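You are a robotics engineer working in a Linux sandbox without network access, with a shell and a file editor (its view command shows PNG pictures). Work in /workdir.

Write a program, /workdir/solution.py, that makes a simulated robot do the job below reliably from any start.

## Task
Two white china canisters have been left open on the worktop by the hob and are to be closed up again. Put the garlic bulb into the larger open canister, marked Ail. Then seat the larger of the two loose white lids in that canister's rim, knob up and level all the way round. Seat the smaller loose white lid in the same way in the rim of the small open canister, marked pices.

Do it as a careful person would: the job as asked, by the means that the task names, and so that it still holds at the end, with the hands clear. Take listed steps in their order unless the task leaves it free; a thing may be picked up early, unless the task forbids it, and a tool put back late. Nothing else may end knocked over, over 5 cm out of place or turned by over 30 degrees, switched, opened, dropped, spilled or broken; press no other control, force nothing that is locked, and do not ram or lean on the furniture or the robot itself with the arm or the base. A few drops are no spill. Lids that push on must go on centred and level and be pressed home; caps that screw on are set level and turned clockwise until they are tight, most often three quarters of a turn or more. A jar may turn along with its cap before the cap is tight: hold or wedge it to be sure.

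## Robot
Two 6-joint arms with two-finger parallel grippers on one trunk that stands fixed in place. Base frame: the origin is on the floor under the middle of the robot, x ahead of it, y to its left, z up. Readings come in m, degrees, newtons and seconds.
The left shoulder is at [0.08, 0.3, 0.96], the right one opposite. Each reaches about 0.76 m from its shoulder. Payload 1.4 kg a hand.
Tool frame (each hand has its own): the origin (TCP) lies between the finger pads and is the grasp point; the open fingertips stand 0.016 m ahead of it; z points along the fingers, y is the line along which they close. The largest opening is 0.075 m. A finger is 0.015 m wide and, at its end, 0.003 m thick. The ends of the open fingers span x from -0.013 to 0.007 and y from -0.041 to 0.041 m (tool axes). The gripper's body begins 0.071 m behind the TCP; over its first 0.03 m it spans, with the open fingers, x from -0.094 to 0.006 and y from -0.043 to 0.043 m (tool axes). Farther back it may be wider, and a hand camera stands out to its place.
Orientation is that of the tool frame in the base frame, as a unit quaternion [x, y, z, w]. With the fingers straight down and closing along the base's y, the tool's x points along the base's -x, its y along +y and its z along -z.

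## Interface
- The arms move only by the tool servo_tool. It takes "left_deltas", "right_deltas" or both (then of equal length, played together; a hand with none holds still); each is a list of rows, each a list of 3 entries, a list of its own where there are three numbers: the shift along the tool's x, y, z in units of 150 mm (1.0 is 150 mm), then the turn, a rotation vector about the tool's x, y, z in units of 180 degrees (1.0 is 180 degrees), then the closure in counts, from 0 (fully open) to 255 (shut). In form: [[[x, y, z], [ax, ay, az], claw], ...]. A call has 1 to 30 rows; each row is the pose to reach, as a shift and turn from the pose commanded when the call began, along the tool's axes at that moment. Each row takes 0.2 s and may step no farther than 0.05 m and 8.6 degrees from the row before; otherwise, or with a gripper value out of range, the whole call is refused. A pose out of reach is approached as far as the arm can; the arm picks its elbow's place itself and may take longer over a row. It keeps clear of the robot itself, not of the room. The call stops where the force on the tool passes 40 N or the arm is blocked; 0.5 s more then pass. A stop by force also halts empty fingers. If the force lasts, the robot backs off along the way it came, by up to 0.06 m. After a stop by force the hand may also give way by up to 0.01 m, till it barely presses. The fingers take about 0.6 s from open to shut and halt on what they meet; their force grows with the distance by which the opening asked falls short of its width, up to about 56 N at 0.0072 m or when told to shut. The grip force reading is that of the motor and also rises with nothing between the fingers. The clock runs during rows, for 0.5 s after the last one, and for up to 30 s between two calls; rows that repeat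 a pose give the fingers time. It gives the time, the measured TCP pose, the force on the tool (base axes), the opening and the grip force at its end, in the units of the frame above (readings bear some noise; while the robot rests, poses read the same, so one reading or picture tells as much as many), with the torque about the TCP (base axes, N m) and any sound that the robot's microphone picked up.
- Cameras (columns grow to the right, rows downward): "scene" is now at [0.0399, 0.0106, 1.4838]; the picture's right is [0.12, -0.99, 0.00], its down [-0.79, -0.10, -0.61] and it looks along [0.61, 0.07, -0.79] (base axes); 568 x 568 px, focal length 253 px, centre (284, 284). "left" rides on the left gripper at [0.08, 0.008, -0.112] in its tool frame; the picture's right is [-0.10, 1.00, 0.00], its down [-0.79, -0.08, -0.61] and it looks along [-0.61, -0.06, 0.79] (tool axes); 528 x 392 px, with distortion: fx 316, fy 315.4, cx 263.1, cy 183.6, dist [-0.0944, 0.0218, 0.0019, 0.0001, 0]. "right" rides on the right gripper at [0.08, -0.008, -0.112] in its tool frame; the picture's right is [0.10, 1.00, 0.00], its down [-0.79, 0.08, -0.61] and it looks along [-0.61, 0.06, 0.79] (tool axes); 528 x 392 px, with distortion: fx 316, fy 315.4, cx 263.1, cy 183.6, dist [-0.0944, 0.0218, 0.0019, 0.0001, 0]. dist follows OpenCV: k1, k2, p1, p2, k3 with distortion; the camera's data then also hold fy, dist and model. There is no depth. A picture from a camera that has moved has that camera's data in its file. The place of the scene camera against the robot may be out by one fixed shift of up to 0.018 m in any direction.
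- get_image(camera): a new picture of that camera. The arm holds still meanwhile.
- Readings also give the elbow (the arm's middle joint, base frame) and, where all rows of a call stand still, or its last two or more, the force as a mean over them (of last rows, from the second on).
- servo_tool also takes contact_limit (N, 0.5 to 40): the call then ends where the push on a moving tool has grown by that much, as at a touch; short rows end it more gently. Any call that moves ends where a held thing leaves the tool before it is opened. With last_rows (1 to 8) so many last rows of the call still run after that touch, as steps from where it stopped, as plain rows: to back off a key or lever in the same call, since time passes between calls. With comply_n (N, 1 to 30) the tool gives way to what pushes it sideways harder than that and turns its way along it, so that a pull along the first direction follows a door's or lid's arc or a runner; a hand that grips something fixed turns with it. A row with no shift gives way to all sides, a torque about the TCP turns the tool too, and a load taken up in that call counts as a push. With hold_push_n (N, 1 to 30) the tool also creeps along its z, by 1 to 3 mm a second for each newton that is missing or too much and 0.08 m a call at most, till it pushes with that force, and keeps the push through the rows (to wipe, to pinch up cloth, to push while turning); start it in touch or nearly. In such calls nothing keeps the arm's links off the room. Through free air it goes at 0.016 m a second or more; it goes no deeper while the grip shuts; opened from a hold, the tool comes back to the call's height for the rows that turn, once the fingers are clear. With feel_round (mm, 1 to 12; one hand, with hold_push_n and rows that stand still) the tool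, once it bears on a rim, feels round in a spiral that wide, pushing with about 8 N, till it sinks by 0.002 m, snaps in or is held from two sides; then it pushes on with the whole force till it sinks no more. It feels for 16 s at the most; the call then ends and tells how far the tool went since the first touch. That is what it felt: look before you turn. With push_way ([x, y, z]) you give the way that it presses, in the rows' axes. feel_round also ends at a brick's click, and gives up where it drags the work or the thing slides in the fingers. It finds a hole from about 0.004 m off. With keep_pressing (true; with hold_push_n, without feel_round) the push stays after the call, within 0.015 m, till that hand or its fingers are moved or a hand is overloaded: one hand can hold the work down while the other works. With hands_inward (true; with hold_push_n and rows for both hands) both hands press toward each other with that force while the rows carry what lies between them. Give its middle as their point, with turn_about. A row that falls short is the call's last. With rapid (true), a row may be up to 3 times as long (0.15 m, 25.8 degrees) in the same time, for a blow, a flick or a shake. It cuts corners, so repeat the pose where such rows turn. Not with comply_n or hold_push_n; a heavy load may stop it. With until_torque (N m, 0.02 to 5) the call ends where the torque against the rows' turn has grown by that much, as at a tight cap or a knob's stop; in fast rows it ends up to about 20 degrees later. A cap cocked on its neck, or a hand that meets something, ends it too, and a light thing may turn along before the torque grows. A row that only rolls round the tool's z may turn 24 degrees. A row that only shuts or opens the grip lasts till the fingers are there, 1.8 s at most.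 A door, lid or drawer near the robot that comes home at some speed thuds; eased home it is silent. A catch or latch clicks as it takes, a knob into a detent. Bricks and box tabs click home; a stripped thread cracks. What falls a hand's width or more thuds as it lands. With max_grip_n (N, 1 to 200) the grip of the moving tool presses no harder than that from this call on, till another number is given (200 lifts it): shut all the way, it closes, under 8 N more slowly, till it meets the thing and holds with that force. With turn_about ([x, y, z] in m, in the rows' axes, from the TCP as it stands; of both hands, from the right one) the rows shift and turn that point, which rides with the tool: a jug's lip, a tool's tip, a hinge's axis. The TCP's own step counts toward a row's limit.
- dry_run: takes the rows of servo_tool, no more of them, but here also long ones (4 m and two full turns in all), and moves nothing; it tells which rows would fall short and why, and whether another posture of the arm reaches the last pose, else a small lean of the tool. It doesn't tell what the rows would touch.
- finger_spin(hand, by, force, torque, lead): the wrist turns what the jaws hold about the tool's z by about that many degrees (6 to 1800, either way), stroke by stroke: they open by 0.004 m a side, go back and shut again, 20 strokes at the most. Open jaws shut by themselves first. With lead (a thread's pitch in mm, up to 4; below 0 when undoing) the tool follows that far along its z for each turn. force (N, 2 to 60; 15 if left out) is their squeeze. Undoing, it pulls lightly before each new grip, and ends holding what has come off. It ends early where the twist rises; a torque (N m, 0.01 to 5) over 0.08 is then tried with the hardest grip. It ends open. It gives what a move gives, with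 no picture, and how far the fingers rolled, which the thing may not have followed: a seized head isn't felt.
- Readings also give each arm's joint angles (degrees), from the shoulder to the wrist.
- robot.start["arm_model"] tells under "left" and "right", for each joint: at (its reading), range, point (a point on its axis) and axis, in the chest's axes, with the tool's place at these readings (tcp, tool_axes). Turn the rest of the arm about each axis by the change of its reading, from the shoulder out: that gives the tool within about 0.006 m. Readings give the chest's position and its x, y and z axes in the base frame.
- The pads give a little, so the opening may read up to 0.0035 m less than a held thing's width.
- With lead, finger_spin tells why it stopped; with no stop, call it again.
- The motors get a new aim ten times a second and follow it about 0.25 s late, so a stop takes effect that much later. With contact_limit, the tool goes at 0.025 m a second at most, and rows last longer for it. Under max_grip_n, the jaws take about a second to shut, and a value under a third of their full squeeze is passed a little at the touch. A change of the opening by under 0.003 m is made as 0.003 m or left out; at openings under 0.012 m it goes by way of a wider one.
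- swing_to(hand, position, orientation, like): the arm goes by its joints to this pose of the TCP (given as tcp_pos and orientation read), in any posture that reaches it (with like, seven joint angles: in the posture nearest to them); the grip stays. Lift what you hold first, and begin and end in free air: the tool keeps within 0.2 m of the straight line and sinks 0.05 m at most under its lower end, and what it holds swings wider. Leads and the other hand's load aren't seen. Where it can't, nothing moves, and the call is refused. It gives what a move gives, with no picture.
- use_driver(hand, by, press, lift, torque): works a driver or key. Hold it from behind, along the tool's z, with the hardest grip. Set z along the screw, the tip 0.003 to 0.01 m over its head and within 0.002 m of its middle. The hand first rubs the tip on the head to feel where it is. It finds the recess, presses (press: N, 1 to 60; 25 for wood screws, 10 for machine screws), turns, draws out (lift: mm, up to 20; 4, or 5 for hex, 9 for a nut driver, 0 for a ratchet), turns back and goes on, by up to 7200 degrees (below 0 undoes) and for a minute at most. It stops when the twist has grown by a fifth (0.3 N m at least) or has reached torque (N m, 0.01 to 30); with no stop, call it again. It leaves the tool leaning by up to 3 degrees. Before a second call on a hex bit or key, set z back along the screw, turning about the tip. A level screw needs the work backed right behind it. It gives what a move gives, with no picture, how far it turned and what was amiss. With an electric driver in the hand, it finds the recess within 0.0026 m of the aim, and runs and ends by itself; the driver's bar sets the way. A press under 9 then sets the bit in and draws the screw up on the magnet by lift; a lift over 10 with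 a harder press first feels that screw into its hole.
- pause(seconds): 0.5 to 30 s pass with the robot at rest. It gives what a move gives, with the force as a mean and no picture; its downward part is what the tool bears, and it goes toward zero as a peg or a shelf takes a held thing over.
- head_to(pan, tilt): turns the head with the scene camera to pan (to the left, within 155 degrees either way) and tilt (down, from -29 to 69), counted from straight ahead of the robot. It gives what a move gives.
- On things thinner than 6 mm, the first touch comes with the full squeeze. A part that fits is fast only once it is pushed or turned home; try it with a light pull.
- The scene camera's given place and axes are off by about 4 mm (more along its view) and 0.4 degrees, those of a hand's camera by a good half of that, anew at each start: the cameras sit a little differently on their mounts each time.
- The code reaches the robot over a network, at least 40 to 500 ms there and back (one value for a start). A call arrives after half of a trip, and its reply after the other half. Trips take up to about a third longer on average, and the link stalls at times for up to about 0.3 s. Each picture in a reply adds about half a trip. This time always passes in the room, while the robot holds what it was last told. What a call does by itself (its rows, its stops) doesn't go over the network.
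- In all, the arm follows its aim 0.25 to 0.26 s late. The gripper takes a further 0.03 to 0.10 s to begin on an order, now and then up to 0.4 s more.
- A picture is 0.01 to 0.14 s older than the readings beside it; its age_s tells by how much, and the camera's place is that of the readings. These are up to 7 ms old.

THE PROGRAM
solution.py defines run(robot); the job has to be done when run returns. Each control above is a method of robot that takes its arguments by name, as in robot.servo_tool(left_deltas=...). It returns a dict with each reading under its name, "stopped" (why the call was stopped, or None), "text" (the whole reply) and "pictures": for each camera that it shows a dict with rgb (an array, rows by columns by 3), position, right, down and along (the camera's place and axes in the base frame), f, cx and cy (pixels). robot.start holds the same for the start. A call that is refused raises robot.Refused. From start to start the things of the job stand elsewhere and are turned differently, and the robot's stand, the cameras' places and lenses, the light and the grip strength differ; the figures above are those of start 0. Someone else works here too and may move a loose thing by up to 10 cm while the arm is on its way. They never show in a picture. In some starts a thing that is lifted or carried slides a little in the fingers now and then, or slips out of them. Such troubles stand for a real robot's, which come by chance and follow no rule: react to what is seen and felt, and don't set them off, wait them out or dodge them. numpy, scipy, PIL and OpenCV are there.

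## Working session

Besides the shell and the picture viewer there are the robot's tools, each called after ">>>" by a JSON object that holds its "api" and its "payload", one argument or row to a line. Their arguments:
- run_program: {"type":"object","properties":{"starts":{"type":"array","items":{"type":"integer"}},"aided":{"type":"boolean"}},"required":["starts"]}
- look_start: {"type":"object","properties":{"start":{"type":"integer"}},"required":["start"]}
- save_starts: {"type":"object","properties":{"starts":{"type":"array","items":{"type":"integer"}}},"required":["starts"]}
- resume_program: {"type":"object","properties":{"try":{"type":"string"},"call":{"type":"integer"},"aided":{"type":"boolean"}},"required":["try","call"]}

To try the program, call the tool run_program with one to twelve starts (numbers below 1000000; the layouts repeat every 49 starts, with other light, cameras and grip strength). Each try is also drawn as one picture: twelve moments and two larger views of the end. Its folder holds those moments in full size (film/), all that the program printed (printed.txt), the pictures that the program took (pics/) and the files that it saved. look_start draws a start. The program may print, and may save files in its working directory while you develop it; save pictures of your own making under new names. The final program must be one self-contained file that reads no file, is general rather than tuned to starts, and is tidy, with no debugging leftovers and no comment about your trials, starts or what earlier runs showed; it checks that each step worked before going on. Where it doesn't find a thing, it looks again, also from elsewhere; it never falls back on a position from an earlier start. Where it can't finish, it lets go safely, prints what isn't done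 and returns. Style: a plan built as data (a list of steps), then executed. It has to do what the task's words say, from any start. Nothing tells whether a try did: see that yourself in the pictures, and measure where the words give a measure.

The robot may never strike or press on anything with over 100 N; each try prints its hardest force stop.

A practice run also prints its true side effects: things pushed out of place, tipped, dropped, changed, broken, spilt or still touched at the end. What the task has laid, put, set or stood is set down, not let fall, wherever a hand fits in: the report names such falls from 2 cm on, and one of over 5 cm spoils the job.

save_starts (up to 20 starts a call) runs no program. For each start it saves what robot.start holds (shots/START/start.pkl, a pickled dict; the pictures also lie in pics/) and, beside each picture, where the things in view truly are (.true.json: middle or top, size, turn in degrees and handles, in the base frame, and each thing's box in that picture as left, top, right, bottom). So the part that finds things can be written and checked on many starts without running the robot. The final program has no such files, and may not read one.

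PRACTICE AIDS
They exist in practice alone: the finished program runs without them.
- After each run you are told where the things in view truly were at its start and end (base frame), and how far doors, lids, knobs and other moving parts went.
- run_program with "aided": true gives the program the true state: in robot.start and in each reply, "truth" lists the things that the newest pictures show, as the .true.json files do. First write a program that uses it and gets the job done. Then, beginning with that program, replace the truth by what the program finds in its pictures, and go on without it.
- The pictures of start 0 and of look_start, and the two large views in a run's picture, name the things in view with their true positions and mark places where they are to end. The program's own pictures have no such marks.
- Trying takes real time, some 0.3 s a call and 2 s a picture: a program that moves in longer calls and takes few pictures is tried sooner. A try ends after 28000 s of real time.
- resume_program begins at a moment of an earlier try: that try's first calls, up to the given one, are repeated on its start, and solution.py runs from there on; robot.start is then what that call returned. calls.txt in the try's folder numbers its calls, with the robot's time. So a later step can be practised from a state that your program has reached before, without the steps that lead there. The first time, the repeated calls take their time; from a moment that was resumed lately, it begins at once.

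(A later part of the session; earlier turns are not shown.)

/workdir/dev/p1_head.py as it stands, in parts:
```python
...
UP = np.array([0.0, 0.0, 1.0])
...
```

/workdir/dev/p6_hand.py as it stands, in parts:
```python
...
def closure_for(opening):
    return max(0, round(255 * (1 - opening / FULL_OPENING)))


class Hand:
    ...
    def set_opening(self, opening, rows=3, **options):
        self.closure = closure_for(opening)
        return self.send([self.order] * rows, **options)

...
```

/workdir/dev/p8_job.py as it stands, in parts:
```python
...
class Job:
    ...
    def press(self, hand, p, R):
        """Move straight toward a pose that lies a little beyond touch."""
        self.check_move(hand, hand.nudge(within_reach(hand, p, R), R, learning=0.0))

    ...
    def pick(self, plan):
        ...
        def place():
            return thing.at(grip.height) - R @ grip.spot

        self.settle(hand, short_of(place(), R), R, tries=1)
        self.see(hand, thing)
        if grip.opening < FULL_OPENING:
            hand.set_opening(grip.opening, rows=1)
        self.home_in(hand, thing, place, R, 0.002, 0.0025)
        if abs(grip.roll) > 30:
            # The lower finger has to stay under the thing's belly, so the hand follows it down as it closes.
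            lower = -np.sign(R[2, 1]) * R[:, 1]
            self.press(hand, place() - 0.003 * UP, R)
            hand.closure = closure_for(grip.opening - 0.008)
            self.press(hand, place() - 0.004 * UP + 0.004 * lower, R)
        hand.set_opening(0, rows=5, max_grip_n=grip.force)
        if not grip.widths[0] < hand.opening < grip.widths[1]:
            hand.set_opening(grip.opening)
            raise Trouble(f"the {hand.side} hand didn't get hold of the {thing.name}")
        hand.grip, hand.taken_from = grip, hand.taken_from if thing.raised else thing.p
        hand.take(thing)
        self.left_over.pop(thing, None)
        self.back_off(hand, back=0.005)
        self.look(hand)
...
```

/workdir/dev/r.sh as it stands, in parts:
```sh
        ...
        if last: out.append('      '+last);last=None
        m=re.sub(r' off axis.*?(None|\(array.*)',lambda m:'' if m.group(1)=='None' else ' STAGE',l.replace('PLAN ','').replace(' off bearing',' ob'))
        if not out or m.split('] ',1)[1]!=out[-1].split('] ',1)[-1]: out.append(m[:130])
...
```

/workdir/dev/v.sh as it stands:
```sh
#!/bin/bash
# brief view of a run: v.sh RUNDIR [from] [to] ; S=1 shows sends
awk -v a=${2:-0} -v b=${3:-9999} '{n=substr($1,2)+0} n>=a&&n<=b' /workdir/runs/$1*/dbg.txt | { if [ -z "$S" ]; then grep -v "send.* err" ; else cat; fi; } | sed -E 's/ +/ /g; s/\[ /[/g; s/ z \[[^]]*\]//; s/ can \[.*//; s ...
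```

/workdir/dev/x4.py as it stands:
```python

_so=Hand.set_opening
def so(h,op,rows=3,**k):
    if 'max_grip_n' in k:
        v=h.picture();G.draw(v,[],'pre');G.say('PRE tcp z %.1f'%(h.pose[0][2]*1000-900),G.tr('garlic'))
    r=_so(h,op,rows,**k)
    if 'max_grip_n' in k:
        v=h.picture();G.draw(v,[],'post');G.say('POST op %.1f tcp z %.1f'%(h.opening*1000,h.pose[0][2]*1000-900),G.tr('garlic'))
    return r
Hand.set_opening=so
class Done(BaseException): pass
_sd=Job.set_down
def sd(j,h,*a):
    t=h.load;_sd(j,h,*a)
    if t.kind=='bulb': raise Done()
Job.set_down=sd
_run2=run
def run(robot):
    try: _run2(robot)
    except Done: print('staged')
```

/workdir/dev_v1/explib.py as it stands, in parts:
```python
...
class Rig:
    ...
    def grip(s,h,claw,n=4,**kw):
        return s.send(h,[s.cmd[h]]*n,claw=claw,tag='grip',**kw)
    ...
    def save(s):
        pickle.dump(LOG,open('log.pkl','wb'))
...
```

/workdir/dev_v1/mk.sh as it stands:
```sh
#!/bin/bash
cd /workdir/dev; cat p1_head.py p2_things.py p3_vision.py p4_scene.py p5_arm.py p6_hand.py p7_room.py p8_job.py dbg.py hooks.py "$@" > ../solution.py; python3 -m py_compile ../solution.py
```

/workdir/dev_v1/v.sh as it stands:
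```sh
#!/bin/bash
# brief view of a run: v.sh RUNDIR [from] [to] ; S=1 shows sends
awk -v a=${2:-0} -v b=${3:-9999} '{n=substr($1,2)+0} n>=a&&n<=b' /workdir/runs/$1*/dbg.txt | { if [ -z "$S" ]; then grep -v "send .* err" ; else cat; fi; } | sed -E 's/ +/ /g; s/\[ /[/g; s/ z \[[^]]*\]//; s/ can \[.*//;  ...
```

>>> {"api": "run_program", "payload": {
  "starts": [46,144,83,132],
  "aided": true
}}

```text
start 46: the program ran to its end; ended at 266 s after 74 calls; force stops 0; side effects: none; picture: runs/033_start46/film.png
truly, at the start (base frame, m): garlic bulb middle [0.789, 0.084, 0.926], turned 37.0 degrees; garlic canister middle [0.577, -0.189, 0.955], turned -134.0 degrees; garlic canister lid middle [0.536, -0.014, 0.918], turned -131.0 degrees; spice canister lid middle [0.672, 0.217, 0.918], turned 119.0 degrees; spice canister middle [0.711, -0.021, 0.944], turned 149.0 degrees; dishwasher start button middle [0.512, -0.327, 0.771], slid to -0.0 (shut 0.0, open 0.002); dishwasher program dial middle [0.503, -0.047, 0.777], turned to 0.0 degrees (shut 0.0, open 240.0); dishwasher power button middle [0.512, 0.013, 0.771], slid to -0.0 (shut 0.0, open 0.002); salt canister middle [0.73, -0.327, 0.955], turned -180.0 degrees; salt canister lid middle [0.73, -0.327, 1.022], turned -180.0 degrees
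truly, at the end (base frame, m): garlic bulb middle [0.814, 0.113, 0.926], turned 54.0 degrees; garlic canister middle [0.577, -0.189, 0.955], turned -134.0 degrees; garlic canister lid middle [0.536, -0.014, 0.918], turned -131.0 degrees; spice canister lid middle [0.539, 0.118, 0.918], turned 75.0 degrees; spice canister middle [0.711, -0.021, 0.944], turned 149.0 degrees; salt canister lid middle [0.73, -0.327, 1.022], turned -180.0 degrees; salt canister middle [0.73, -0.327, 0.955], turned -180.0 degrees
truly, parts that move: dishwasher start button slides from 0 (shut) to 2 (open) mm: -0 at the start, -0 to -0 on the way, -0 at the end; dishwasher program dial turns from 0 (shut) to 240 (open) degrees: 0 at the start, 0 to 0 on the way, 0 at the end; dishwasher power button slides from 0 (shut) to 2 (open) mm: -0 at the start, -0 to -0 on the way, -0 at the end
put the garlic into the large canister: the left hand didn't get hold of the garlic
put the garlic into the large canister: the left hand didn't get hold of the garlic
put the garlic into the large canister: no hand can bring the garlic to the large canister
put the garlic into the large canister: no hand can bring the garlic to the large canister
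put the garlic into the large canister: no hand can bring the garlic to the large canister
Not done: put the garlic into the large canister; seat the large lid on the large canister; seat the small lid on the small canister

start 144: the program ran to its end; ended at 196 s after 53 calls; force stops 0; side effects: none; picture: runs/033_start144/film.png
truly, at the start (base frame, m): garlic bulb middle [0.789, 0.084, 0.926], turned 37.0 degrees; garlic canister middle [0.577, -0.189, 0.955], turned -134.0 degrees; garlic canister lid middle [0.536, -0.014, 0.918], turned -131.0 degrees; spice canister lid middle [0.672, 0.217, 0.918], turned 119.0 degrees; spice canister middle [0.711, -0.021, 0.944], turned 149.0 degrees; dishwasher start button middle [0.512, -0.327, 0.771], slid to -0.0 (shut 0.0, open 0.002); dishwasher program dial middle [0.503, -0.047, 0.777], turned to 0.0 degrees (shut 0.0, open 240.0); dishwasher power button middle [0.512, 0.013, 0.771], slid to -0.0 (shut 0.0, open 0.002); salt canister middle [0.73, -0.327, 0.955], turned -180.0 degrees; salt canister lid middle [0.73, -0.327, 1.022], turned -180.0 degrees
truly, at the end (base frame, m): garlic bulb middle [0.685, 0.123, 0.926], turned 64.0 degrees; garlic canister middle [0.577, -0.189, 0.955], turned -134.0 degrees; garlic canister lid middle [0.536, -0.014, 0.918], turned -131.0 degrees; spice canister lid middle [0.672, 0.217, 0.918], turned 119.0 degrees; spice canister middle [0.711, -0.021, 0.944], turned 149.0 degrees; salt canister lid middle [0.73, -0.327, 1.022], turned -180.0 degrees; salt canister middle [0.73, -0.327, 0.955], turned -180.0 degrees
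truly, parts that move: dishwasher start button slides from 0 (shut) to 2 (open) mm: -0 at the start, -0 to -0 on the way, -0 at the end; dishwasher program dial turns from 0 (shut) to 240 (open) degrees: 0 at the start, 0 to 0 on the way, 0 at the end; dishwasher power button slides from 0 (shut) to 2 (open) mm: -0 at the start, -0 to -0 on the way, -0 at the end
put the garlic into the large canister: the left hand doesn't get into place at the garlic
Traceback (most recent call last):
  File "solution.py", line 1604, in run
    try: _run2(robot)
         ~~~~~^^^^^^^
  File "solution.py", line 1584, in run
    try: _run(spy(robot))
         ~~~~^^^^^^^^^^^^
  File "solution.py", line 1502, in run
    if not job.work_through(step):
           ~~~~~~~~~~~~~~~~^^^^^^
  File "solution.py", line 1471, in work_through
    step.action(self, thing, canister)
    ~~~~~~~~~~~^^^^^^^^^^^^^^^^^^^^^^^
  File "solution.py", line 1387, in drop_in
    hand = self.fetch(thing, canister)
  File "solution.py", line 1376, in fetch
    self.set_down(plan.hand, *plan.spot)
    ~~~~~~~~~~~~~^^^^^^^^^^^^^^^^^^^^^^^
  File "solution.py", line 1600, in sd
    if t.kind=='bulb': raise Done()
                       ^^^^^^^^^^^^
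<run_path>.Done

staged

start 83: the program ran to its end; ended at 282 s after 80 calls; force stops 0; side effects: none; picture: runs/033_start83/film.png
truly, at the start (base frame, m): garlic bulb middle [0.758, 0.056, 0.926], turned 88.0 degrees; garlic canister middle [0.6, -0.193, 0.955], turned -104.0 degrees; garlic canister lid middle [0.475, -0.003, 0.918], turned 23.0 degrees; spice canister lid middle [0.387, 0.156, 0.918], turned 66.0 degrees; spice canister middle [0.625, -0.007, 0.944], turned -143.0 degrees; dishwasher start button middle [0.362, -0.377, 0.771], slid to -0.0 (shut 0.0, open 0.002); dishwasher program dial middle [0.353, -0.097, 0.777], turned to 0.0 degrees (shut 0.0, open 240.0); salt canister middle [0.629, -0.35, 0.955], turned -180.0 degrees; salt canister lid middle [0.629, -0.35, 1.022], turned -180.0 degrees
truly, at the end (base frame, m): garlic bulb middle [0.514, 0.102, 0.926], turned 76.0 degrees; garlic canister middle [0.6, -0.193, 0.955], turned -104.0 degrees; garlic canister lid middle [0.475, -0.003, 0.918], turned 23.0 degrees; spice canister lid middle [0.387, 0.156, 0.918], turned 66.0 degrees; spice canister middle [0.623, -0.009, 0.944], turned -142.0 degrees; salt canister lid middle [0.629, -0.35, 1.022], turned -180.0 degrees; salt canister middle [0.629, -0.35, 0.955], turned -180.0 degrees; dishwasher program dial middle [0.353, -0.097, 0.777], turned to 0.0 degrees (shut 0.0, open 240.0)
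truly, parts that move: dishwasher start button slides from 0 (shut) to 2 (open) mm: -0 at the start, -0 to -0 on the way, -0 at the end; dishwasher program dial turns from 0 (shut) to 240 (open) degrees: 0 at the start, 0 to 0 on the way, 0 at the end
put the garlic into the large canister: the left hand didn't get hold of the garlic
put the garlic into the large canister: the left hand didn't get hold of the garlic
Traceback (most recent call last):
  File "solution.py", line 1604, in run
    try: _run2(robot)
         ~~~~~^^^^^^^
  File "solution.py", line 1584, in run
    try: _run(spy(robot))
         ~~~~^^^^^^^^^^^^
  File "solution.py", line 1502, in run
    if not job.work_through(step):
           ~~~~~~~~~~~~~~~~^^^^^^
  File "solution.py", line 1471, in work_through
    step.action(self, thing, canister)
    ~~~~~~~~~~~^^^^^^^^^^^^^^^^^^^^^^^
  File "solution.py", line 1387, in drop_in
    hand = self.fetch(thing, canister)
  File "solution.py", line 1376, in fetch
    self.set_down(plan.hand, *plan.spot)
    ~~~~~~~~~~~~~^^^^^^^^^^^^^^^^^^^^^^^
  File "solution.py", line 1600, in sd
    if t.kind=='bulb': raise Done()
                       ^^^^^^^^^^^^
<run_path>.Done

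staged

start 132: the program ran to its end; ended at 113 s after 35 calls; force stops 0; side effects: none; picture: runs/033_start132/film.png
truly, at the start (base frame, m): garlic bulb middle [0.758, 0.056, 0.926], turned 88.0 degrees; garlic canister middle [0.6, -0.193, 0.955], turned -104.0 degrees; garlic canister lid middle [0.475, -0.003, 0.918], turned 23.0 degrees; spice canister lid middle [0.387, 0.156, 0.918], turned 66.0 degrees; spice canister middle [0.625, -0.007, 0.944], turned -143.0 degrees; dishwasher start button middle [0.362, -0.377, 0.771], slid to -0.0 (shut 0.0, open 0.002); dishwasher program dial middle [0.353, -0.097, 0.777], turned to 0.0 degrees (shut 0.0, open 240.0); salt canister middle [0.629, -0.35, 0.955], turned -180.0 degrees; salt canister lid middle [0.629, -0.35, 1.022], turned -180.0 degrees
truly, at the end (base frame, m): garlic bulb middle [0.531, 0.077, 0.926], turned 92.0 degrees; garlic canister middle [0.6, -0.193, 0.955], turned -104.0 degrees; garlic canister lid middle [0.475, -0.003, 0.918], turned 23.0 degrees; spice canister lid middle [0.387, 0.156, 0.918], turned 66.0 degrees; spice canister middle [0.625, -0.007, 0.944], turned -143.0 degrees; salt canister lid middle [0.629, -0.35, 1.022], turned -180.0 degrees; salt canister middle [0.629, -0.35, 0.955], turned -180.0 degrees; dishwasher program dial middle [0.353, -0.097, 0.777], turned to 0.0 degrees (shut 0.0, open 240.0); bottle of white wine middle [0.763, -0.39, 1.035], turned 161.0 degrees
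truly, parts that move: dishwasher start button slides from 0 (shut) to 2 (open) mm: -0 at the start, -0 to -0 on the way, -0 at the end; dishwasher program dial turns from 0 (shut) to 240 (open) degrees: 0 at the start, 0 to 0 on the way, 0 at the end
Traceback (most recent call last):
  File "solution.py", line 1604, in run
    try: _run2(robot)
         ~~~~~^^^^^^^
  File "solution.py", line 1584, in run
    try: _run(spy(robot))
         ~~~~^^^^^^^^^^^^
  File "solution.py", line 1502, in run
    if not job.work_through(step):
           ~~~~~~~~~~~~~~~~^^^^^^
  File "solution.py", line 1471, in work_through
    step.action(self, thing, canister)
    ~~~~~~~~~~~^^^^^^^^^^^^^^^^^^^^^^^
  File "solution.py", line 1387, in drop_in
    hand = self.fetch(thing, canister)
  File "solution.py", line 1376, in fetch
    self.set_down(plan.hand, *plan.spot)
    ~~~~~~~~~~~~~^^^^^^^^^^^^^^^^^^^^^^^
  File "solution.py", line 1600, in sd
    if t.kind=='bulb': raise Done()
                       ^^^^^^^^^^^^
<run_path>.Done

staged
```

```bash
cd /workdir; sed -i "s/except Done: print('staged')/except Done: pass/" dev/x4.py; for d in runs/033_*; do echo == $d; grep -E "PLAN|PRE|POST|TROUBLE" $d/dbg.txt | sed -E 's/ +/ /g; s/ z \[[^]]*\]//; s/off axis.*//' | cut -c1-130; done; python3 - <<'E'
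import glob
from PIL import Image,ImageDraw
fs=[]
for d in ('46','83','144','132'):
    a=sorted(glob.glob('/workdir/runs/033_start%s/d*_pre.jpg'%d));b=sorted(glob.glob('/workdir/runs/033_start%s/d*_post.jpg'%d))
    fs+=[x for p in zip(a,b) for x in p]
W=Image.new('RGB',(4*400,(len(fs)+3)//4*340))
for i,f in enumerate(fs):
    c=Image.open(f).crop((300,330,800,755)).resize((400,340));ImageDraw.Draw(c).text((4,4),f[-24:],fill='red');W.paste(c,(i%4*400,i//4*340))
W.save('/tmp/m.png')
E
```

```text
== runs/033_start132
[9 30s] PLAN garlic cost 61.3 left grip 11/-45 way [-19.6 68. ] off bearing -0 
[19 80s] PRE tcp z 33.8 [0.759, 0.054, 0.926] yaw 85 tilt 0
[21 82s] POST op 52.8 tcp z 33.3 [0.758, 0.053, 0.926] yaw 85 tilt 2
== runs/033_start144
[9 33s] PLAN garlic cost 69.1 left grip 8/52 way [-40.4 76. ] off bearing -24 
[19 83s] TROUBLE the left hand doesn't get into place at the garlic
[24 101s] PLAN garlic cost 161.2 left grip 17/52 way [-40.4 76. ] off bearing -24 
[37 157s] PRE tcp z 32.3 [0.798, 0.085, 0.926] yaw 45 tilt 0
[39 160s] POST op 50.1 tcp z 31.9 [0.8, 0.086, 0.926] yaw 45 tilt 3
== runs/033_start46
[9 30s] PLAN garlic cost 69.2 left grip 8/52 way [-40.2 76. ] off bearing -24 
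[21 84s] PRE tcp z 34.6 [0.791, 0.084, 0.926] yaw 39 tilt 0
[23 87s] POST op 22.6 tcp z 47.8 [0.8, 0.091, 0.93] yaw 38 tilt 7
[24 89s] TROUBLE the left hand didn't get hold of the garlic
[29 104s] PLAN small lid cost 6.3 left grip 2/0 way [10.6 46. ] off bearing 18 
[38 147s] PRE tcp z 30.5 [0.802, 0.093, 0.926] yaw 38 tilt 0
[40 151s] POST op 16.0 tcp z 30.6 [0.802, 0.093, 0.926] yaw 38 tilt 0
[53 174s] PLAN garlic cost 102.5 left grip 14/52 way [-33.4 78. ] off bearing -18 
[64 227s] PRE tcp z 38.0 [0.805, 0.096, 0.926] yaw 41 tilt 1
[66 232s] POST op 0.0 tcp z 40.3 [0.814, 0.113, 0.926] yaw 54 tilt 0
[67 234s] TROUBLE the left hand didn't get hold of the garlic
[72 249s] TROUBLE no hand can bring the garlic to the large canister
[73 249s] TROUBLE no hand can bring the garlic to the large canister
[74 249s] TROUBLE no hand can bring the garlic to the large canister
== runs/033_start83
[9 32s] PLAN garlic cost 53.2 left grip 8/45 way [-49. 72.] off bearing -30 
[19 82s] PRE tcp z 36.0 [0.765, 0.057, 0.926] yaw 93 tilt 0
[21 88s] POST op 0.0 tcp z 47.5 [0.781, 0.059, 0.926] yaw 73 tilt 0
[22 90s] TROUBLE the left hand didn't get hold of the garlic
[26 101s] PLAN garlic cost 71.1 left grip 8/52 way [-48.3 78. ] off bearing -30 
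[45 165s] PRE tcp z 35.0 [0.786, 0.06, 0.926] yaw 72 tilt 0
[47 171s] POST op 0.0 tcp z 42.2 [0.796, 0.067, 0.926] yaw 70 tilt 0
[48 173s] TROUBLE the left hand didn't get hold of the garlic
[52 187s] PLAN garlic cost 73.7 left grip 8/52 way [-35.3 78. ] off bearing -18 
[64 243s] PRE tcp z 35.0 [0.799, 0.069, 0.926] yaw 72 tilt 0
[66 246s] POST op 50.7 tcp z 34.3 [0.801, 0.07, 0.926] yaw 72 tilt 2
```

View /tmp/m.png

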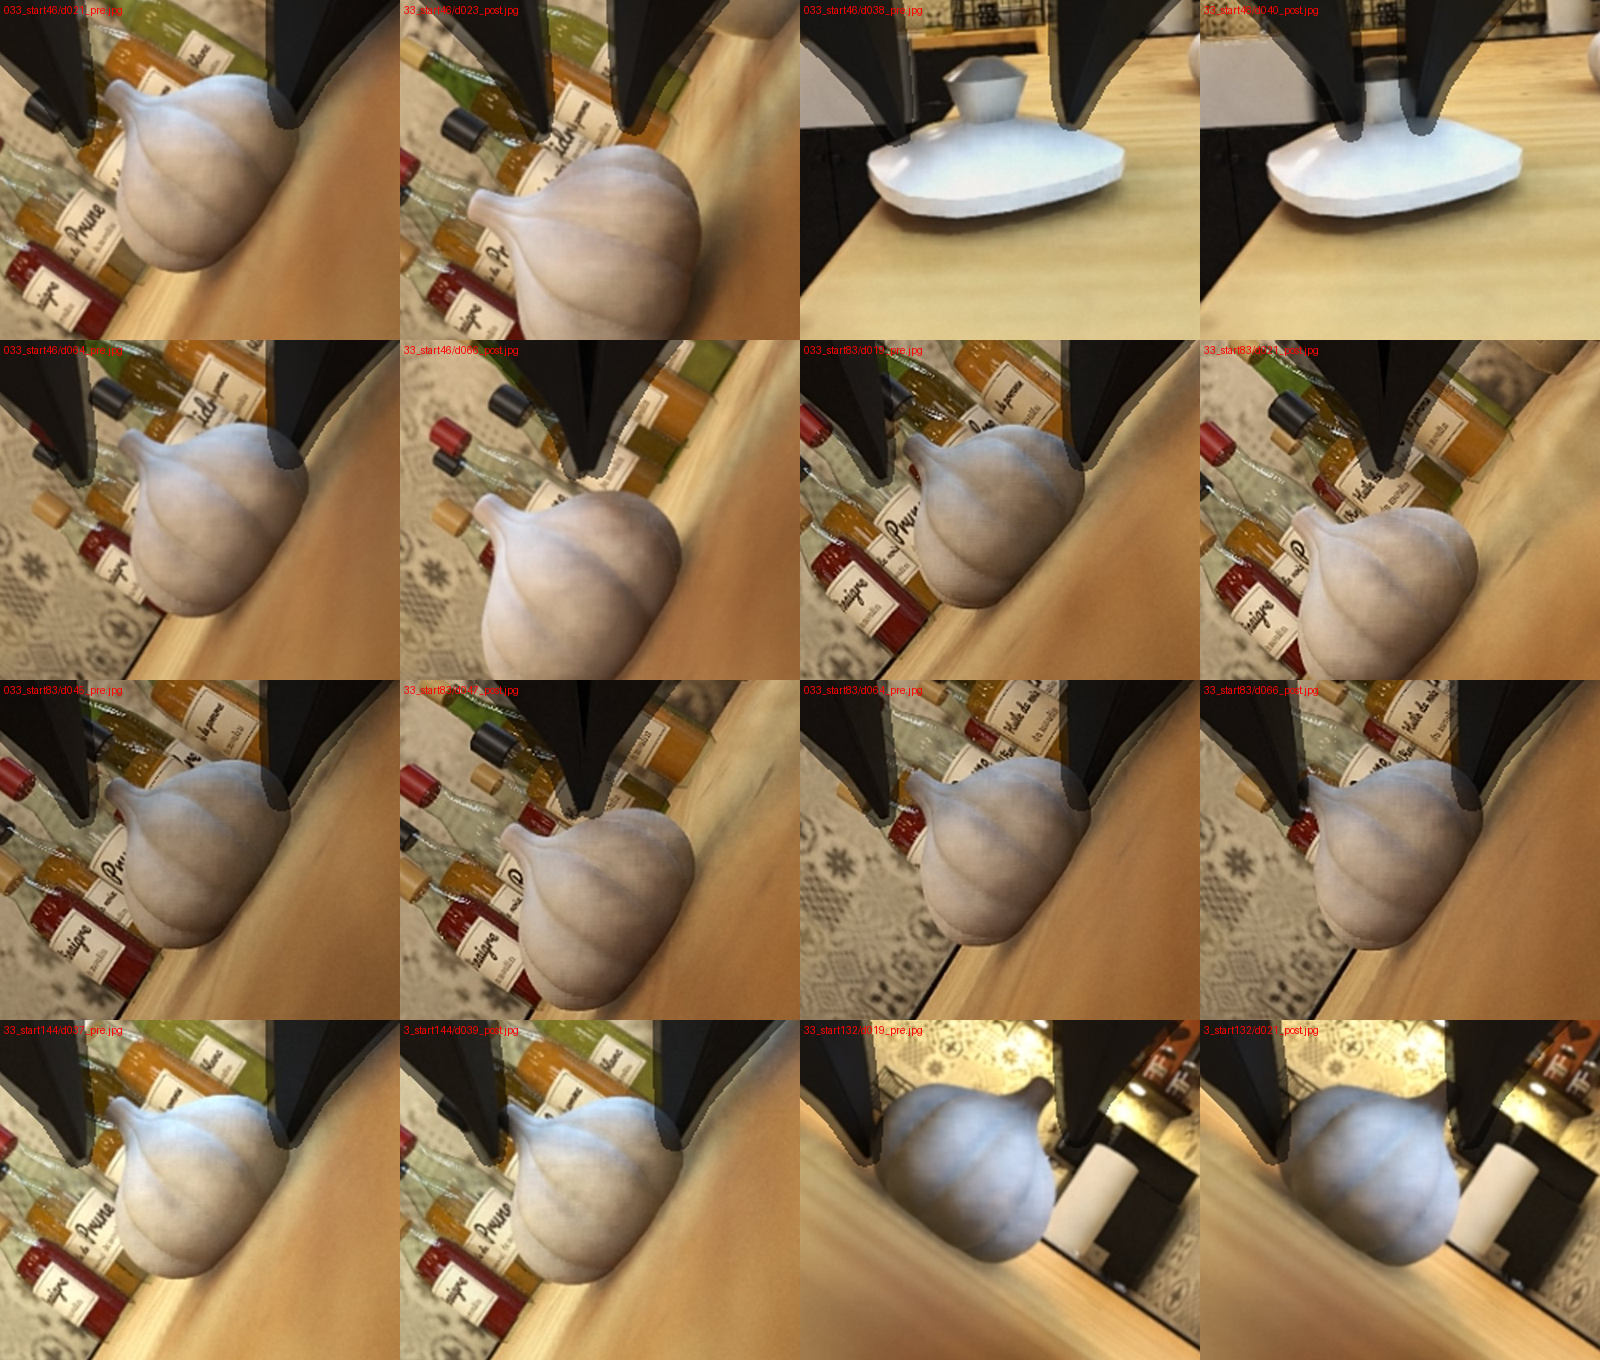

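```bash
cd /workdir/dev; S=1 W=150 ./v.sh 033_start46 14 23; S=1 W=150 ./v.sh 033_start144 12 19;  python3 - <<'E'
s=open('p8_job.py').read()
old=s[s.index('            lower = -np.sign'):s.index('        hand.set_opening(0, rows=5')]
s=s.replace(old,'''            self.press(hand, place() - 0.008 * UP, R)
            hand.closure = closure_for(grip.opening - 0.008)
            self.press(hand, place() - 0.013 * UP, R)
''')
open('p8_job.py','w').write(s)
E
./mk.sh x4.py
```

```text
[14 71s] send left 1 err spare 29 q4 -8 F [-7.9 2.2 0.1] op 65.9 
[15 76s] send left 22 err spare 8 q4 -1 F [-10.9 2.8 0.4] op 65.9 
[15 76s] send-miss left err [-0.2 0.5 0.6]
[16 76s] look left sc?:0.39/0.13 gg:0.73/0.91 shift [-4.7 5. -0.7] tilt 76 s9 
[17 79s] send left 9 err spare 5 q4 1 F [-9.4 2.1 1.3] op 65.9 
[18 79s] look left sc?:0.34/0.11 gg:0.70/0.90 shift [-4.1 5.1 -0.9] tilt 76 s6 
[18 79s] look left sc?:0.43/0.07 gg:0.70/0.89 shift [0.4 3. -0.6] tilt 76 s6 
[19 82s] send left 3 err spare 5 q4 0 F [-3.7 0.7 0.9] op 65.9 
[19 82s] send-miss left err [0.5 -1.3 3. ]
[20 84s] send left 7 err spare 8 q4 -2 F [9.5 -2.4 -0.6] op 58.0 
[20 84s] send-miss left err [-0.1 -2.2 5.3]
[21 84s] PRE tcp z 34.6 [0.791, 0.084, 0.926] yaw 39 tilt 0
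[22 87s] send left 5 stopped in row 1 (left hand): the held thing left the tool; the comman err spare 8 q4 -2 F [2.1 -1. 1. ] op 22.6 {'max_grip_n': 1
[23 87s] POST op 22.6 tcp z 47.8 [0.8, 0.091, 0.93] yaw 38 tilt 7
[12 74s] send left 8 err spare 28 q4 -8 F [3. 0.2 1.8] op 75.0 
[12 74s] send-miss left err [-0.4 0.3 4.2]
[13 74s] look left sc?:0.32/0.41 gg:0.84/1.00 shift [-2.6 1.2 -1.7] tilt 77 s30 
[14 76s] send left 1 err spare 28 q4 -8 F [-7.9 2.6 0.2] op 66.0 
[15 83s] send left 30 err spare 5 q4 1 F [-8.9 2.3 0.1] op 66.0 
[15 83s] send-miss left err [-0.3 0.6 1.9]
[16 83s] look left sc?:0.30/0.13 gg:0.77/0.93 shift [-4.2 1.3 -1.4] tilt 76 s7 
[17 83s] look left sc?:0.27/0.07 gg:0.77/0.92 shift [-3.8 1.4 -1.5] tilt 76 s7 
[18 83s] look left sc?:0.31/0.07 gg:0.78/0.93 shift [-3.6 1.4 -1.6] tilt 76 s7 
[19 83s] look left sc?:0.29/0.07 gg:0.78/0.93 shift [-3.4 1.4 -1.6] tilt 76 s7 
[19 83s] TROUBLE the left hand doesn't get into place at the garlic
```

>>> {"api": "run_program", "payload": {
  "starts": [46,95,83,193],
  "aided": true
}}

```text
start 46: the program ran to its end; ended at 271 s after 78 calls; force stops 0; side effects: none; picture: runs/034_start46/film.png
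truly, at the start (base frame, m): garlic bulb middle [0.789, 0.084, 0.926], turned 37.0 degrees; garlic canister middle [0.577, -0.189, 0.955], turned -134.0 degrees; garlic canister lid middle [0.536, -0.014, 0.918], turned -131.0 degrees; spice canister lid middle [0.672, 0.217, 0.918], turned 119.0 degrees; spice canister middle [0.711, -0.021, 0.944], turned 149.0 degrees; dishwasher start button middle [0.512, -0.327, 0.771], slid to -0.0 (shut 0.0, open 0.002); dishwasher program dial middle [0.503, -0.047, 0.777], turned to 0.0 degrees (shut 0.0, open 240.0); dishwasher power button middle [0.512, 0.013, 0.771], slid to -0.0 (shut 0.0, open 0.002); salt canister middle [0.73, -0.327, 0.955], turned -180.0 degrees; salt canister lid middle [0.73, -0.327, 1.022], turned -180.0 degrees
truly, at the end (base frame, m): garlic bulb middle [0.808, 0.097, 0.926], turned 51.0 degrees; garlic canister middle [0.577, -0.189, 0.955], turned -134.0 degrees; garlic canister lid middle [0.536, -0.014, 0.918], turned -131.0 degrees; spice canister lid middle [0.541, 0.117, 0.918], turned 75.0 degrees; spice canister middle [0.711, -0.021, 0.944], turned 149.0 degrees; salt canister lid middle [0.73, -0.327, 1.022], turned -180.0 degrees; salt canister middle [0.73, -0.327, 0.955], turned -180.0 degrees
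truly, parts that move: dishwasher start button slides from 0 (shut) to 2 (open) mm: -0 at the start, -0 to -0 on the way, -0 at the end; dishwasher program dial turns from 0 (shut) to 240 (open) degrees: 0 at the start, 0 to 0 on the way, 0 at the end; dishwasher power button slides from 0 (shut) to 2 (open) mm: -0 at the start, -0 to -0 on the way, -0 at the end
put the garlic into the large canister: the garlic slipped out of the left hand
put the garlic into the large canister: the left hand didn't get hold of the garlic
put the garlic into the large canister: no hand can bring the garlic to the large canister
put the garlic into the large canister: no hand can bring the garlic to the large canister
put the garlic into the large canister: no hand can bring the garlic to the large canister
Not done: put the garlic into the large canister; seat the large lid on the large canister; seat the small lid on the small canister

start 95: the program ran to its end; ended at 124 s after 34 calls; force stops 0; side effects: none; picture: runs/034_start95/film.png
truly, at the start (base frame, m): garlic bulb middle [0.789, 0.084, 0.926], turned 37.0 degrees; garlic canister middle [0.577, -0.189, 0.955], turned -134.0 degrees; garlic canister lid middle [0.536, -0.014, 0.918], turned -131.0 degrees; spice canister lid middle [0.672, 0.217, 0.918], turned 119.0 degrees; spice canister middle [0.711, -0.021, 0.944], turned 149.0 degrees; dishwasher start button middle [0.512, -0.327, 0.771], slid to -0.0 (shut 0.0, open 0.002); dishwasher program dial middle [0.503, -0.047, 0.777], turned to 0.0 degrees (shut 0.0, open 240.0); dishwasher power button middle [0.512, 0.013, 0.771], slid to -0.0 (shut 0.0, open 0.002); salt canister middle [0.73, -0.327, 0.955], turned -180.0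 degrees; salt canister lid middle [0.73, -0.327, 1.022], turned -180.0 degrees
truly, at the end (base frame, m): garlic bulb middle [0.809, 0.094, 0.926], turned 36.0 degrees; garlic canister middle [0.577, -0.189, 0.955], turned -134.0 degrees; garlic canister lid middle [0.536, -0.014, 0.918], turned -131.0 degrees; spice canister lid middle [0.672, 0.217, 0.918], turned 119.0 degrees; spice canister middle [0.711, -0.021, 0.944], turned 149.0 degrees; salt canister lid middle [0.73, -0.327, 1.022], turned -180.0 degrees; salt canister middle [0.73, -0.327, 0.955], turned -180.0 degrees
truly, parts that move: dishwasher start button slides from 0 (shut) to 2 (open) mm: -0 at the start, -0 to -0 on the way, -0 at the end; dishwasher program dial turns from 0 (shut) to 240 (open) degrees: 0 at the start, 0 to 0 on the way, 0 at the end; dishwasher power button slides from 0 (shut) to 2 (open) mm: -0 at the start, -0 to -0 on the way, -0 at the end
put the garlic into the large canister: the left hand didn't get hold of the garlic
put the garlic into the large canister: no hand can bring the garlic to the large canister
put the garlic into the large canister: no hand can bring the garlic to the large canister
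put the garlic into the large canister: no hand can bring the garlic to the large canister
Not done: put the garlic into the large canister; seat the large lid on the large canister; seat the small lid on the small canister

start 83: the program ran to its end; ended at 122 s after 37 calls; force stops 0; side effects: none; picture: runs/034_start83/film.png
truly, at the start (base frame, m): garlic bulb middle [0.758, 0.056, 0.926], turned 88.0 degrees; garlic canister middle [0.6, -0.193, 0.955], turned -104.0 degrees; garlic canister lid middle [0.475, -0.003, 0.918], turned 23.0 degrees; spice canister lid middle [0.387, 0.156, 0.918], turned 66.0 degrees; spice canister middle [0.625, -0.007, 0.944], turned -143.0 degrees; dishwasher start button middle [0.362, -0.377, 0.771], slid to -0.0 (shut 0.0, open 0.002); dishwasher program dial middle [0.353, -0.097, 0.777], turned to 0.0 degrees (shut 0.0, open 240.0); salt canister middle [0.629, -0.35, 0.955], turned -180.0 degrees; salt canister lid middle [0.629, -0.35, 1.022], turned -180.0 degrees
truly, at the end (base frame, m): garlic bulb middle [0.517, 0.1, 0.926], turned 109.0 degrees; garlic canister middle [0.6, -0.193, 0.955], turned -104.0 degrees; garlic canister lid middle [0.475, -0.003, 0.918], turned 23.0 degrees; spice canister lid middle [0.387, 0.156, 0.918], turned 66.0 degrees; spice canister middle [0.625, -0.007, 0.944], turned -143.0 degrees; salt canister lid middle [0.629, -0.35, 1.022], turned -180.0 degrees; salt canister middle [0.629, -0.35, 0.955], turned -180.0 degrees; dishwasher program dial middle [0.353, -0.097, 0.777], turned to 0.0 degrees (shut 0.0, open 240.0)
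truly, parts that move: dishwasher start button slides from 0 (shut) to 2 (open) mm: -0 at the start, -0 to -0 on the way, -0 at the end; dishwasher program dial turns from 0 (shut) to 240 (open) degrees: 0 at the start, 0 to 0 on the way, 0 at the end

start 193: the program ran to its end; ended at 194 s after 50 calls; force stops 0; side effects: none; picture: runs/034_start193/film.png
truly, at the start (base frame, m): garlic bulb middle [0.789, 0.084, 0.926], turned 37.0 degrees; garlic canister middle [0.577, -0.189, 0.955], turned -134.0 degrees; garlic canister lid middle [0.536, -0.014, 0.918], turned -131.0 degrees; spice canister lid middle [0.672, 0.217, 0.918], turned 119.0 degrees; spice canister middle [0.711, -0.021, 0.944], turned 149.0 degrees; dishwasher start button middle [0.512, -0.327, 0.771], slid to -0.0 (shut 0.0, open 0.002); dishwasher program dial middle [0.503, -0.047, 0.777], turned to 0.0 degrees (shut 0.0, open 240.0); dishwasher power button middle [0.512, 0.013, 0.771], slid to -0.0 (shut 0.0, open 0.002); salt canister middle [0.73, -0.327, 0.955], turned -180.0 degrees; salt canister lid middle [0.73, -0.327, 1.022], turned -180.0 degrees
truly, at the end (base frame, m): garlic bulb middle [0.818, 0.108, 0.926], turned 45.0 degrees; garlic canister middle [0.577, -0.189, 0.955], turned -134.0 degrees; garlic canister lid middle [0.536, -0.014, 0.918], turned -131.0 degrees; spice canister lid middle [0.672, 0.217, 0.918], turned 119.0 degrees; spice canister middle [0.711, -0.021, 0.944], turned 149.0 degrees; dishwasher start button middle [0.512, -0.327, 0.771], slid to -0.0 (shut 0.0, open 0.002); salt canister lid middle [0.73, -0.327, 1.022], turned -180.0 degrees; salt canister middle [0.73, -0.327, 0.955], turned -180.0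 degrees
truly, parts that move: dishwasher start button slides from 0 (shut) to 2 (open) mm: -0 at the start, -0 to -0 on the way, -0 at the end; dishwasher program dial turns from 0 (shut) to 240 (open) degrees: 0 at the start, 0 to 0 on the way, 0 at the end; dishwasher power button slides from 0 (shut) to 2 (open) mm: -0 at the start, -0 to -0 on the way, -0 at the end
put the garlic into the large canister: the garlic slipped out of the left hand
put the garlic into the large canister: the left hand didn't get hold of the garlic
put the garlic into the large canister: no hand can bring the garlic to the large canister
put the garlic into the large canister: no hand can bring the garlic to the large canister
put the garlic into the large canister: no hand can bring the garlic to the large canister
Not done: put the garlic into the large canister; seat the large lid on the large canister; seat the small lid on the small canister
```

```bash
cd /workdir; ls; ls dev; wc -l dev/p*.py; diff -r dev dev_bak1 --exclude=__pycache__ | head -120
```

```text
__pycache__
dev
dev_bak1
dev_v1
pics
runs
shots
solution.py
start0
bundle.py
cal1.py
cal2.py
dbg.py
e1.py
e2.py
e3.py
e4.py
e5.py
explib.py
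fake.py
final.sh
hooks.py
kin.py
mk.sh
mont.py
p1_head.py
p2_things.py
p3_vision.py
p4_scene.py
p5_arm.py
p6_hand.py
p7_room.py
p8_job.py
r.sh
rp.py
t.sh
v.sh
vis0.py
x1.py
x2.py
x3.py
x4.py
xl.py
   58 dev/p1_head.py
   96 dev/p2_things.py
  265 dev/p3_vision.py
   88 dev/p4_scene.py
   65 dev/p5_arm.py
  193 dev/p6_hand.py
  143 dev/p7_room.py
  596 dev/p8_job.py
 1504 total
diff -r '--exclude=__pycache__' dev/p7_room.py dev_bak1/p7_room.py
4c4
< TILTS = (20, 28, 35, 41, 46, 50, 53, 56, 59, 62, 65, 68, 70, 72, 74, 76, 78, 80, 84, 88)
---
> TILTS = (20, 28, 35, 41, 46, 50, 53, 56, 59, 62, 65, 68, 70, 72, 74, 76, 80, 84, 88)
diff -r '--exclude=__pycache__' dev/p8_job.py dev_bak1/p8_job.py
9,19c9,18
< ROLLED_GRIPS = [Grip(0.0225, (0.0020, 0, 0.008), 25, 0.070, 14, (0.025, 0.067), 5),
<                 Grip(0.0228, (0.0080, 0, 0.008), 35, 0.068, 14, (0.025, 0.065), 7),
<                 Grip(0.0222, (0.0073, 0, 0.011), 35, 0.068, 14, (0.025, 0.065), 11),
<                 Grip(0.0244, (0.0105, 0, 0.008), 45, 0.066, 14, (0.025, 0.063), 13),
<                 Grip(0.0248, (0.0095, 0, 0.011), 45, 0.066, 14, (0.025, 0.063), 18),
<                 Grip(0.0242, (0.0095, 0, 0.014), 45, 0.066, 14, (0.025, 0.063), 30),
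<                 Grip(0.0270, (0.0135, 0, 0.008), 52, 0.066, 14, (0.025, 0.063), 20),
<                 Grip(0.0265, (0.0135, 0, 0.011), 52, 0.066, 14, (0.025, 0.063), 25),
<                 Grip(0.0262, (0.0130, 0, 0.014), 52, 0.066, 14, (0.025, 0.063), 36),
<                 Grip(0.0258, (0.0125, 0, 0.017), 52, 0.066, 14, (0.025, 0.063), 60)]
< FAR_GRIPS = {"lid": [], "bulb": ROLLED_GRIPS + [grip._replace(roll=-grip.roll) for grip in ROLLED_GRIPS]}
---
> FAR_GRIPS = {"lid": [],
>              "bulb": [Grip(height, (across, 0, ahead), way * roll, opening, 14, (0.025, opening - 0.003), cost)
>                       for roll, opening, height, across, ahead, cost in ((25, 0.070, 0.0225, 0.0020, 0.008, 5),
>                                                                          (35, 0.068, 0.0228, 0.0080, 0.008, 7),
>                                                                          (35, 0.068, 0.0222, 0.0073, 0.011, 11),
>                                                                          (45, 0.066, 0.0244, 0.0105, 0.008, 13),
>                                                                          (45, 0.066, 0.0248, 0.0095, 0.011, 18),
>                                                                          (45, 0.066, 0.0242, 0.0095, 0.014, 30),
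>                                                                          (45, 0.066, 0.0235, 0.0095, 0.017, 60))
>                       for way in (-1, 1)]}
378,382d376
<         if abs(grip.roll) > 30:
<             # The lower finger has to stay under the thing's belly, so the hand follows it down as it closes.
<             self.press(hand, place() - 0.008 * UP, R)
<             hand.closure = closure_for(grip.opening - 0.008)
<             self.press(hand, place() - 0.013 * UP, R)
Only in dev: x4.py
```

```bash
cd /workdir; ls runs | tail -12; grep -E "PLAN|PRE|POST|TROUBLE" runs/034_*/dbg.txt | cut -c1-260
```

```text
031_start102
031_start103
032_start144
032_start95
033_start132
033_start144
033_start46
033_start83
034_start193
034_start46
034_start83
034_start95
runs/034_start193/dbg.txt:[9 31s] PLAN garlic cost 69.9 left grip 8/52 way [-41.3  76. ] off bearing -24 off axis -41 (array([58.,  8., 90.]), 0)
runs/034_start193/dbg.txt:[23 86s] PRE tcp z 33.5 [0.795, 0.085, 0.926] yaw 39 tilt 1 z [0.9, 0.952]
runs/034_start193/dbg.txt:[25 89s] POST op 45.4 tcp z 32.7 [0.798, 0.087, 0.927] yaw 39 tilt 5 z [0.899, 0.955]
runs/034_start193/dbg.txt:[26 91s] TROUBLE the garlic slipped out of the left hand
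runs/034_start193/dbg.txt:[30 106s] PLAN garlic cost 164.2 left grip 17/52 way [-40.6  78. ] off bearing -24 off axis -41 (array([66.,  8., 90.]), 0)
runs/034_start193/dbg.txt:[40 156s] PRE tcp z 36.3 [0.804, 0.092, 0.926] yaw 42 tilt 4 z [0.898, 0.953]
runs/034_start193/dbg.txt:[42 162s] POST op 0.0 tcp z 35.5 [0.818, 0.108, 0.926] yaw 45 tilt 0 z [0.9, 0.951]
runs/034_start193/dbg.txt:[43 164s] TROUBLE the left hand didn't get hold of the garlic
runs/034_start193/dbg.txt:[48 179s] TROUBLE no hand can bring the garlic to the large canister
runs/034_start193/dbg.txt:[49 179s] TROUBLE no hand can bring the garlic to the large canister
runs/034_start193/dbg.txt:[50 179s] TROUBLE no hand can bring the garlic to the large canister
runs/034_start46/dbg.txt:[9 30s] PLAN garlic cost 69.3 left grip 8/52 way [-40.2  76. ] off bearing -24 off axis -40 (array([58., 10., 90.]), 0)
runs/034_start46/dbg.txt:[23 84s] PRE tcp z 32.8 [0.794, 0.085, 0.926] yaw 40 tilt 1 z [0.9, 0.952]
runs/034_start46/dbg.txt:[25 87s] POST op 45.4 tcp z 32.1 [0.797, 0.087, 0.927] yaw 39 tilt 4 z [0.899, 0.954]
runs/034_start46/dbg.txt:[29 98s] TROUBLE the garlic slipped out of the left hand
runs/034_start46/dbg.txt:[33 108s] PLAN small lid cost 6.3 left grip 2/0 way [ 4.6 46. ] off bearing 12 off axis -24 (array([54., 12., 90.]), 75)
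runs/034_start46/dbg.txt:[41 149s] PRE tcp z 30.8 [0.8, 0.089, 0.926] yaw 38 tilt 0 z [0.9, 0.951]
runs/034_start46/dbg.txt:[43 153s] POST op 15.8 tcp z 30.9 [0.8, 0.089, 0.926] yaw 38 tilt 0 z [0.9, 0.951]
runs/034_start46/dbg.txt:[58 178s] PLAN garlic cost 80.0 left grip 11/52 way [-33.8  78. ] off bearing -18 off axis -34 (array([68., 12., 90.]), 0)
runs/034_start46/dbg.txt:[69 232s] PRE tcp z 37.2 [0.806, 0.094, 0.926] yaw 46 tilt 7 z [0.897, 0.955]
runs/034_start46/dbg.txt:[71 237s] POST op 0.0 tcp z 41.4 [0.808, 0.097, 0.926] yaw 51 tilt 0 z [0.9, 0.951]
runs/034_start46/dbg.txt:[72 239s] TROUBLE the left hand didn't get hold of the garlic
runs/034_start46/dbg.txt:[76 253s] TROUBLE no hand can bring the garlic to the large canister
runs/034_start46/dbg.txt:[77 253s] TROUBLE no hand can bring the garlic to the large canister
runs/034_start46/dbg.txt:[78 253s] TROUBLE no hand can bring the garlic to the large canister
runs/034_start83/dbg.txt:[9 32s] PLAN garlic cost 53.1 left grip 8/45 way [-49.  72.] off bearing -30 off axis 41 (array([52., 10., 90.]), 0)
runs/034_start83/dbg.txt:[21 85s] PRE tcp z 31.4 [0.767, 0.058, 0.926] yaw 93 tilt 0 z [0.9, 0.951]
runs/034_start83/dbg.txt:[23 88s] POST op 52.7 tcp z 31.4 [0.768, 0.06, 0.926] yaw 93 tilt 3 z [0.899, 0.953]
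runs/034_start95/dbg.txt:[9 30s] PLAN garlic cost 69.7 left grip 8/52 way [-39.7  76. ] off bearing -24 off axis -40 (array([58., 10., 90.]), 0)
runs/034_start95/dbg.txt:[25 88s] PRE tcp z 34.9 [0.797, 0.086, 0.926] yaw 41 tilt 4 z [0.898, 0.953]
runs/034_start95/dbg.txt:[27 91s] POST op 21.8 tcp z 45.6 [0.809, 0.094, 0.929] yaw 36 tilt 2 z [0.902, 0.956]
runs/034_start95/dbg.txt:[28 92s] TROUBLE the left hand didn't get hold of the garlic
runs/034_start95/dbg.txt:[32 106s] TROUBLE no hand can bring the garlic to the large canister
runs/034_start95/dbg.txt:[33 106s] TROUBLE no hand can bring the garlic to the large canister
runs/034_start95/dbg.txt:[34 106s] TROUBLE no hand can bring the garlic to the large canister
```

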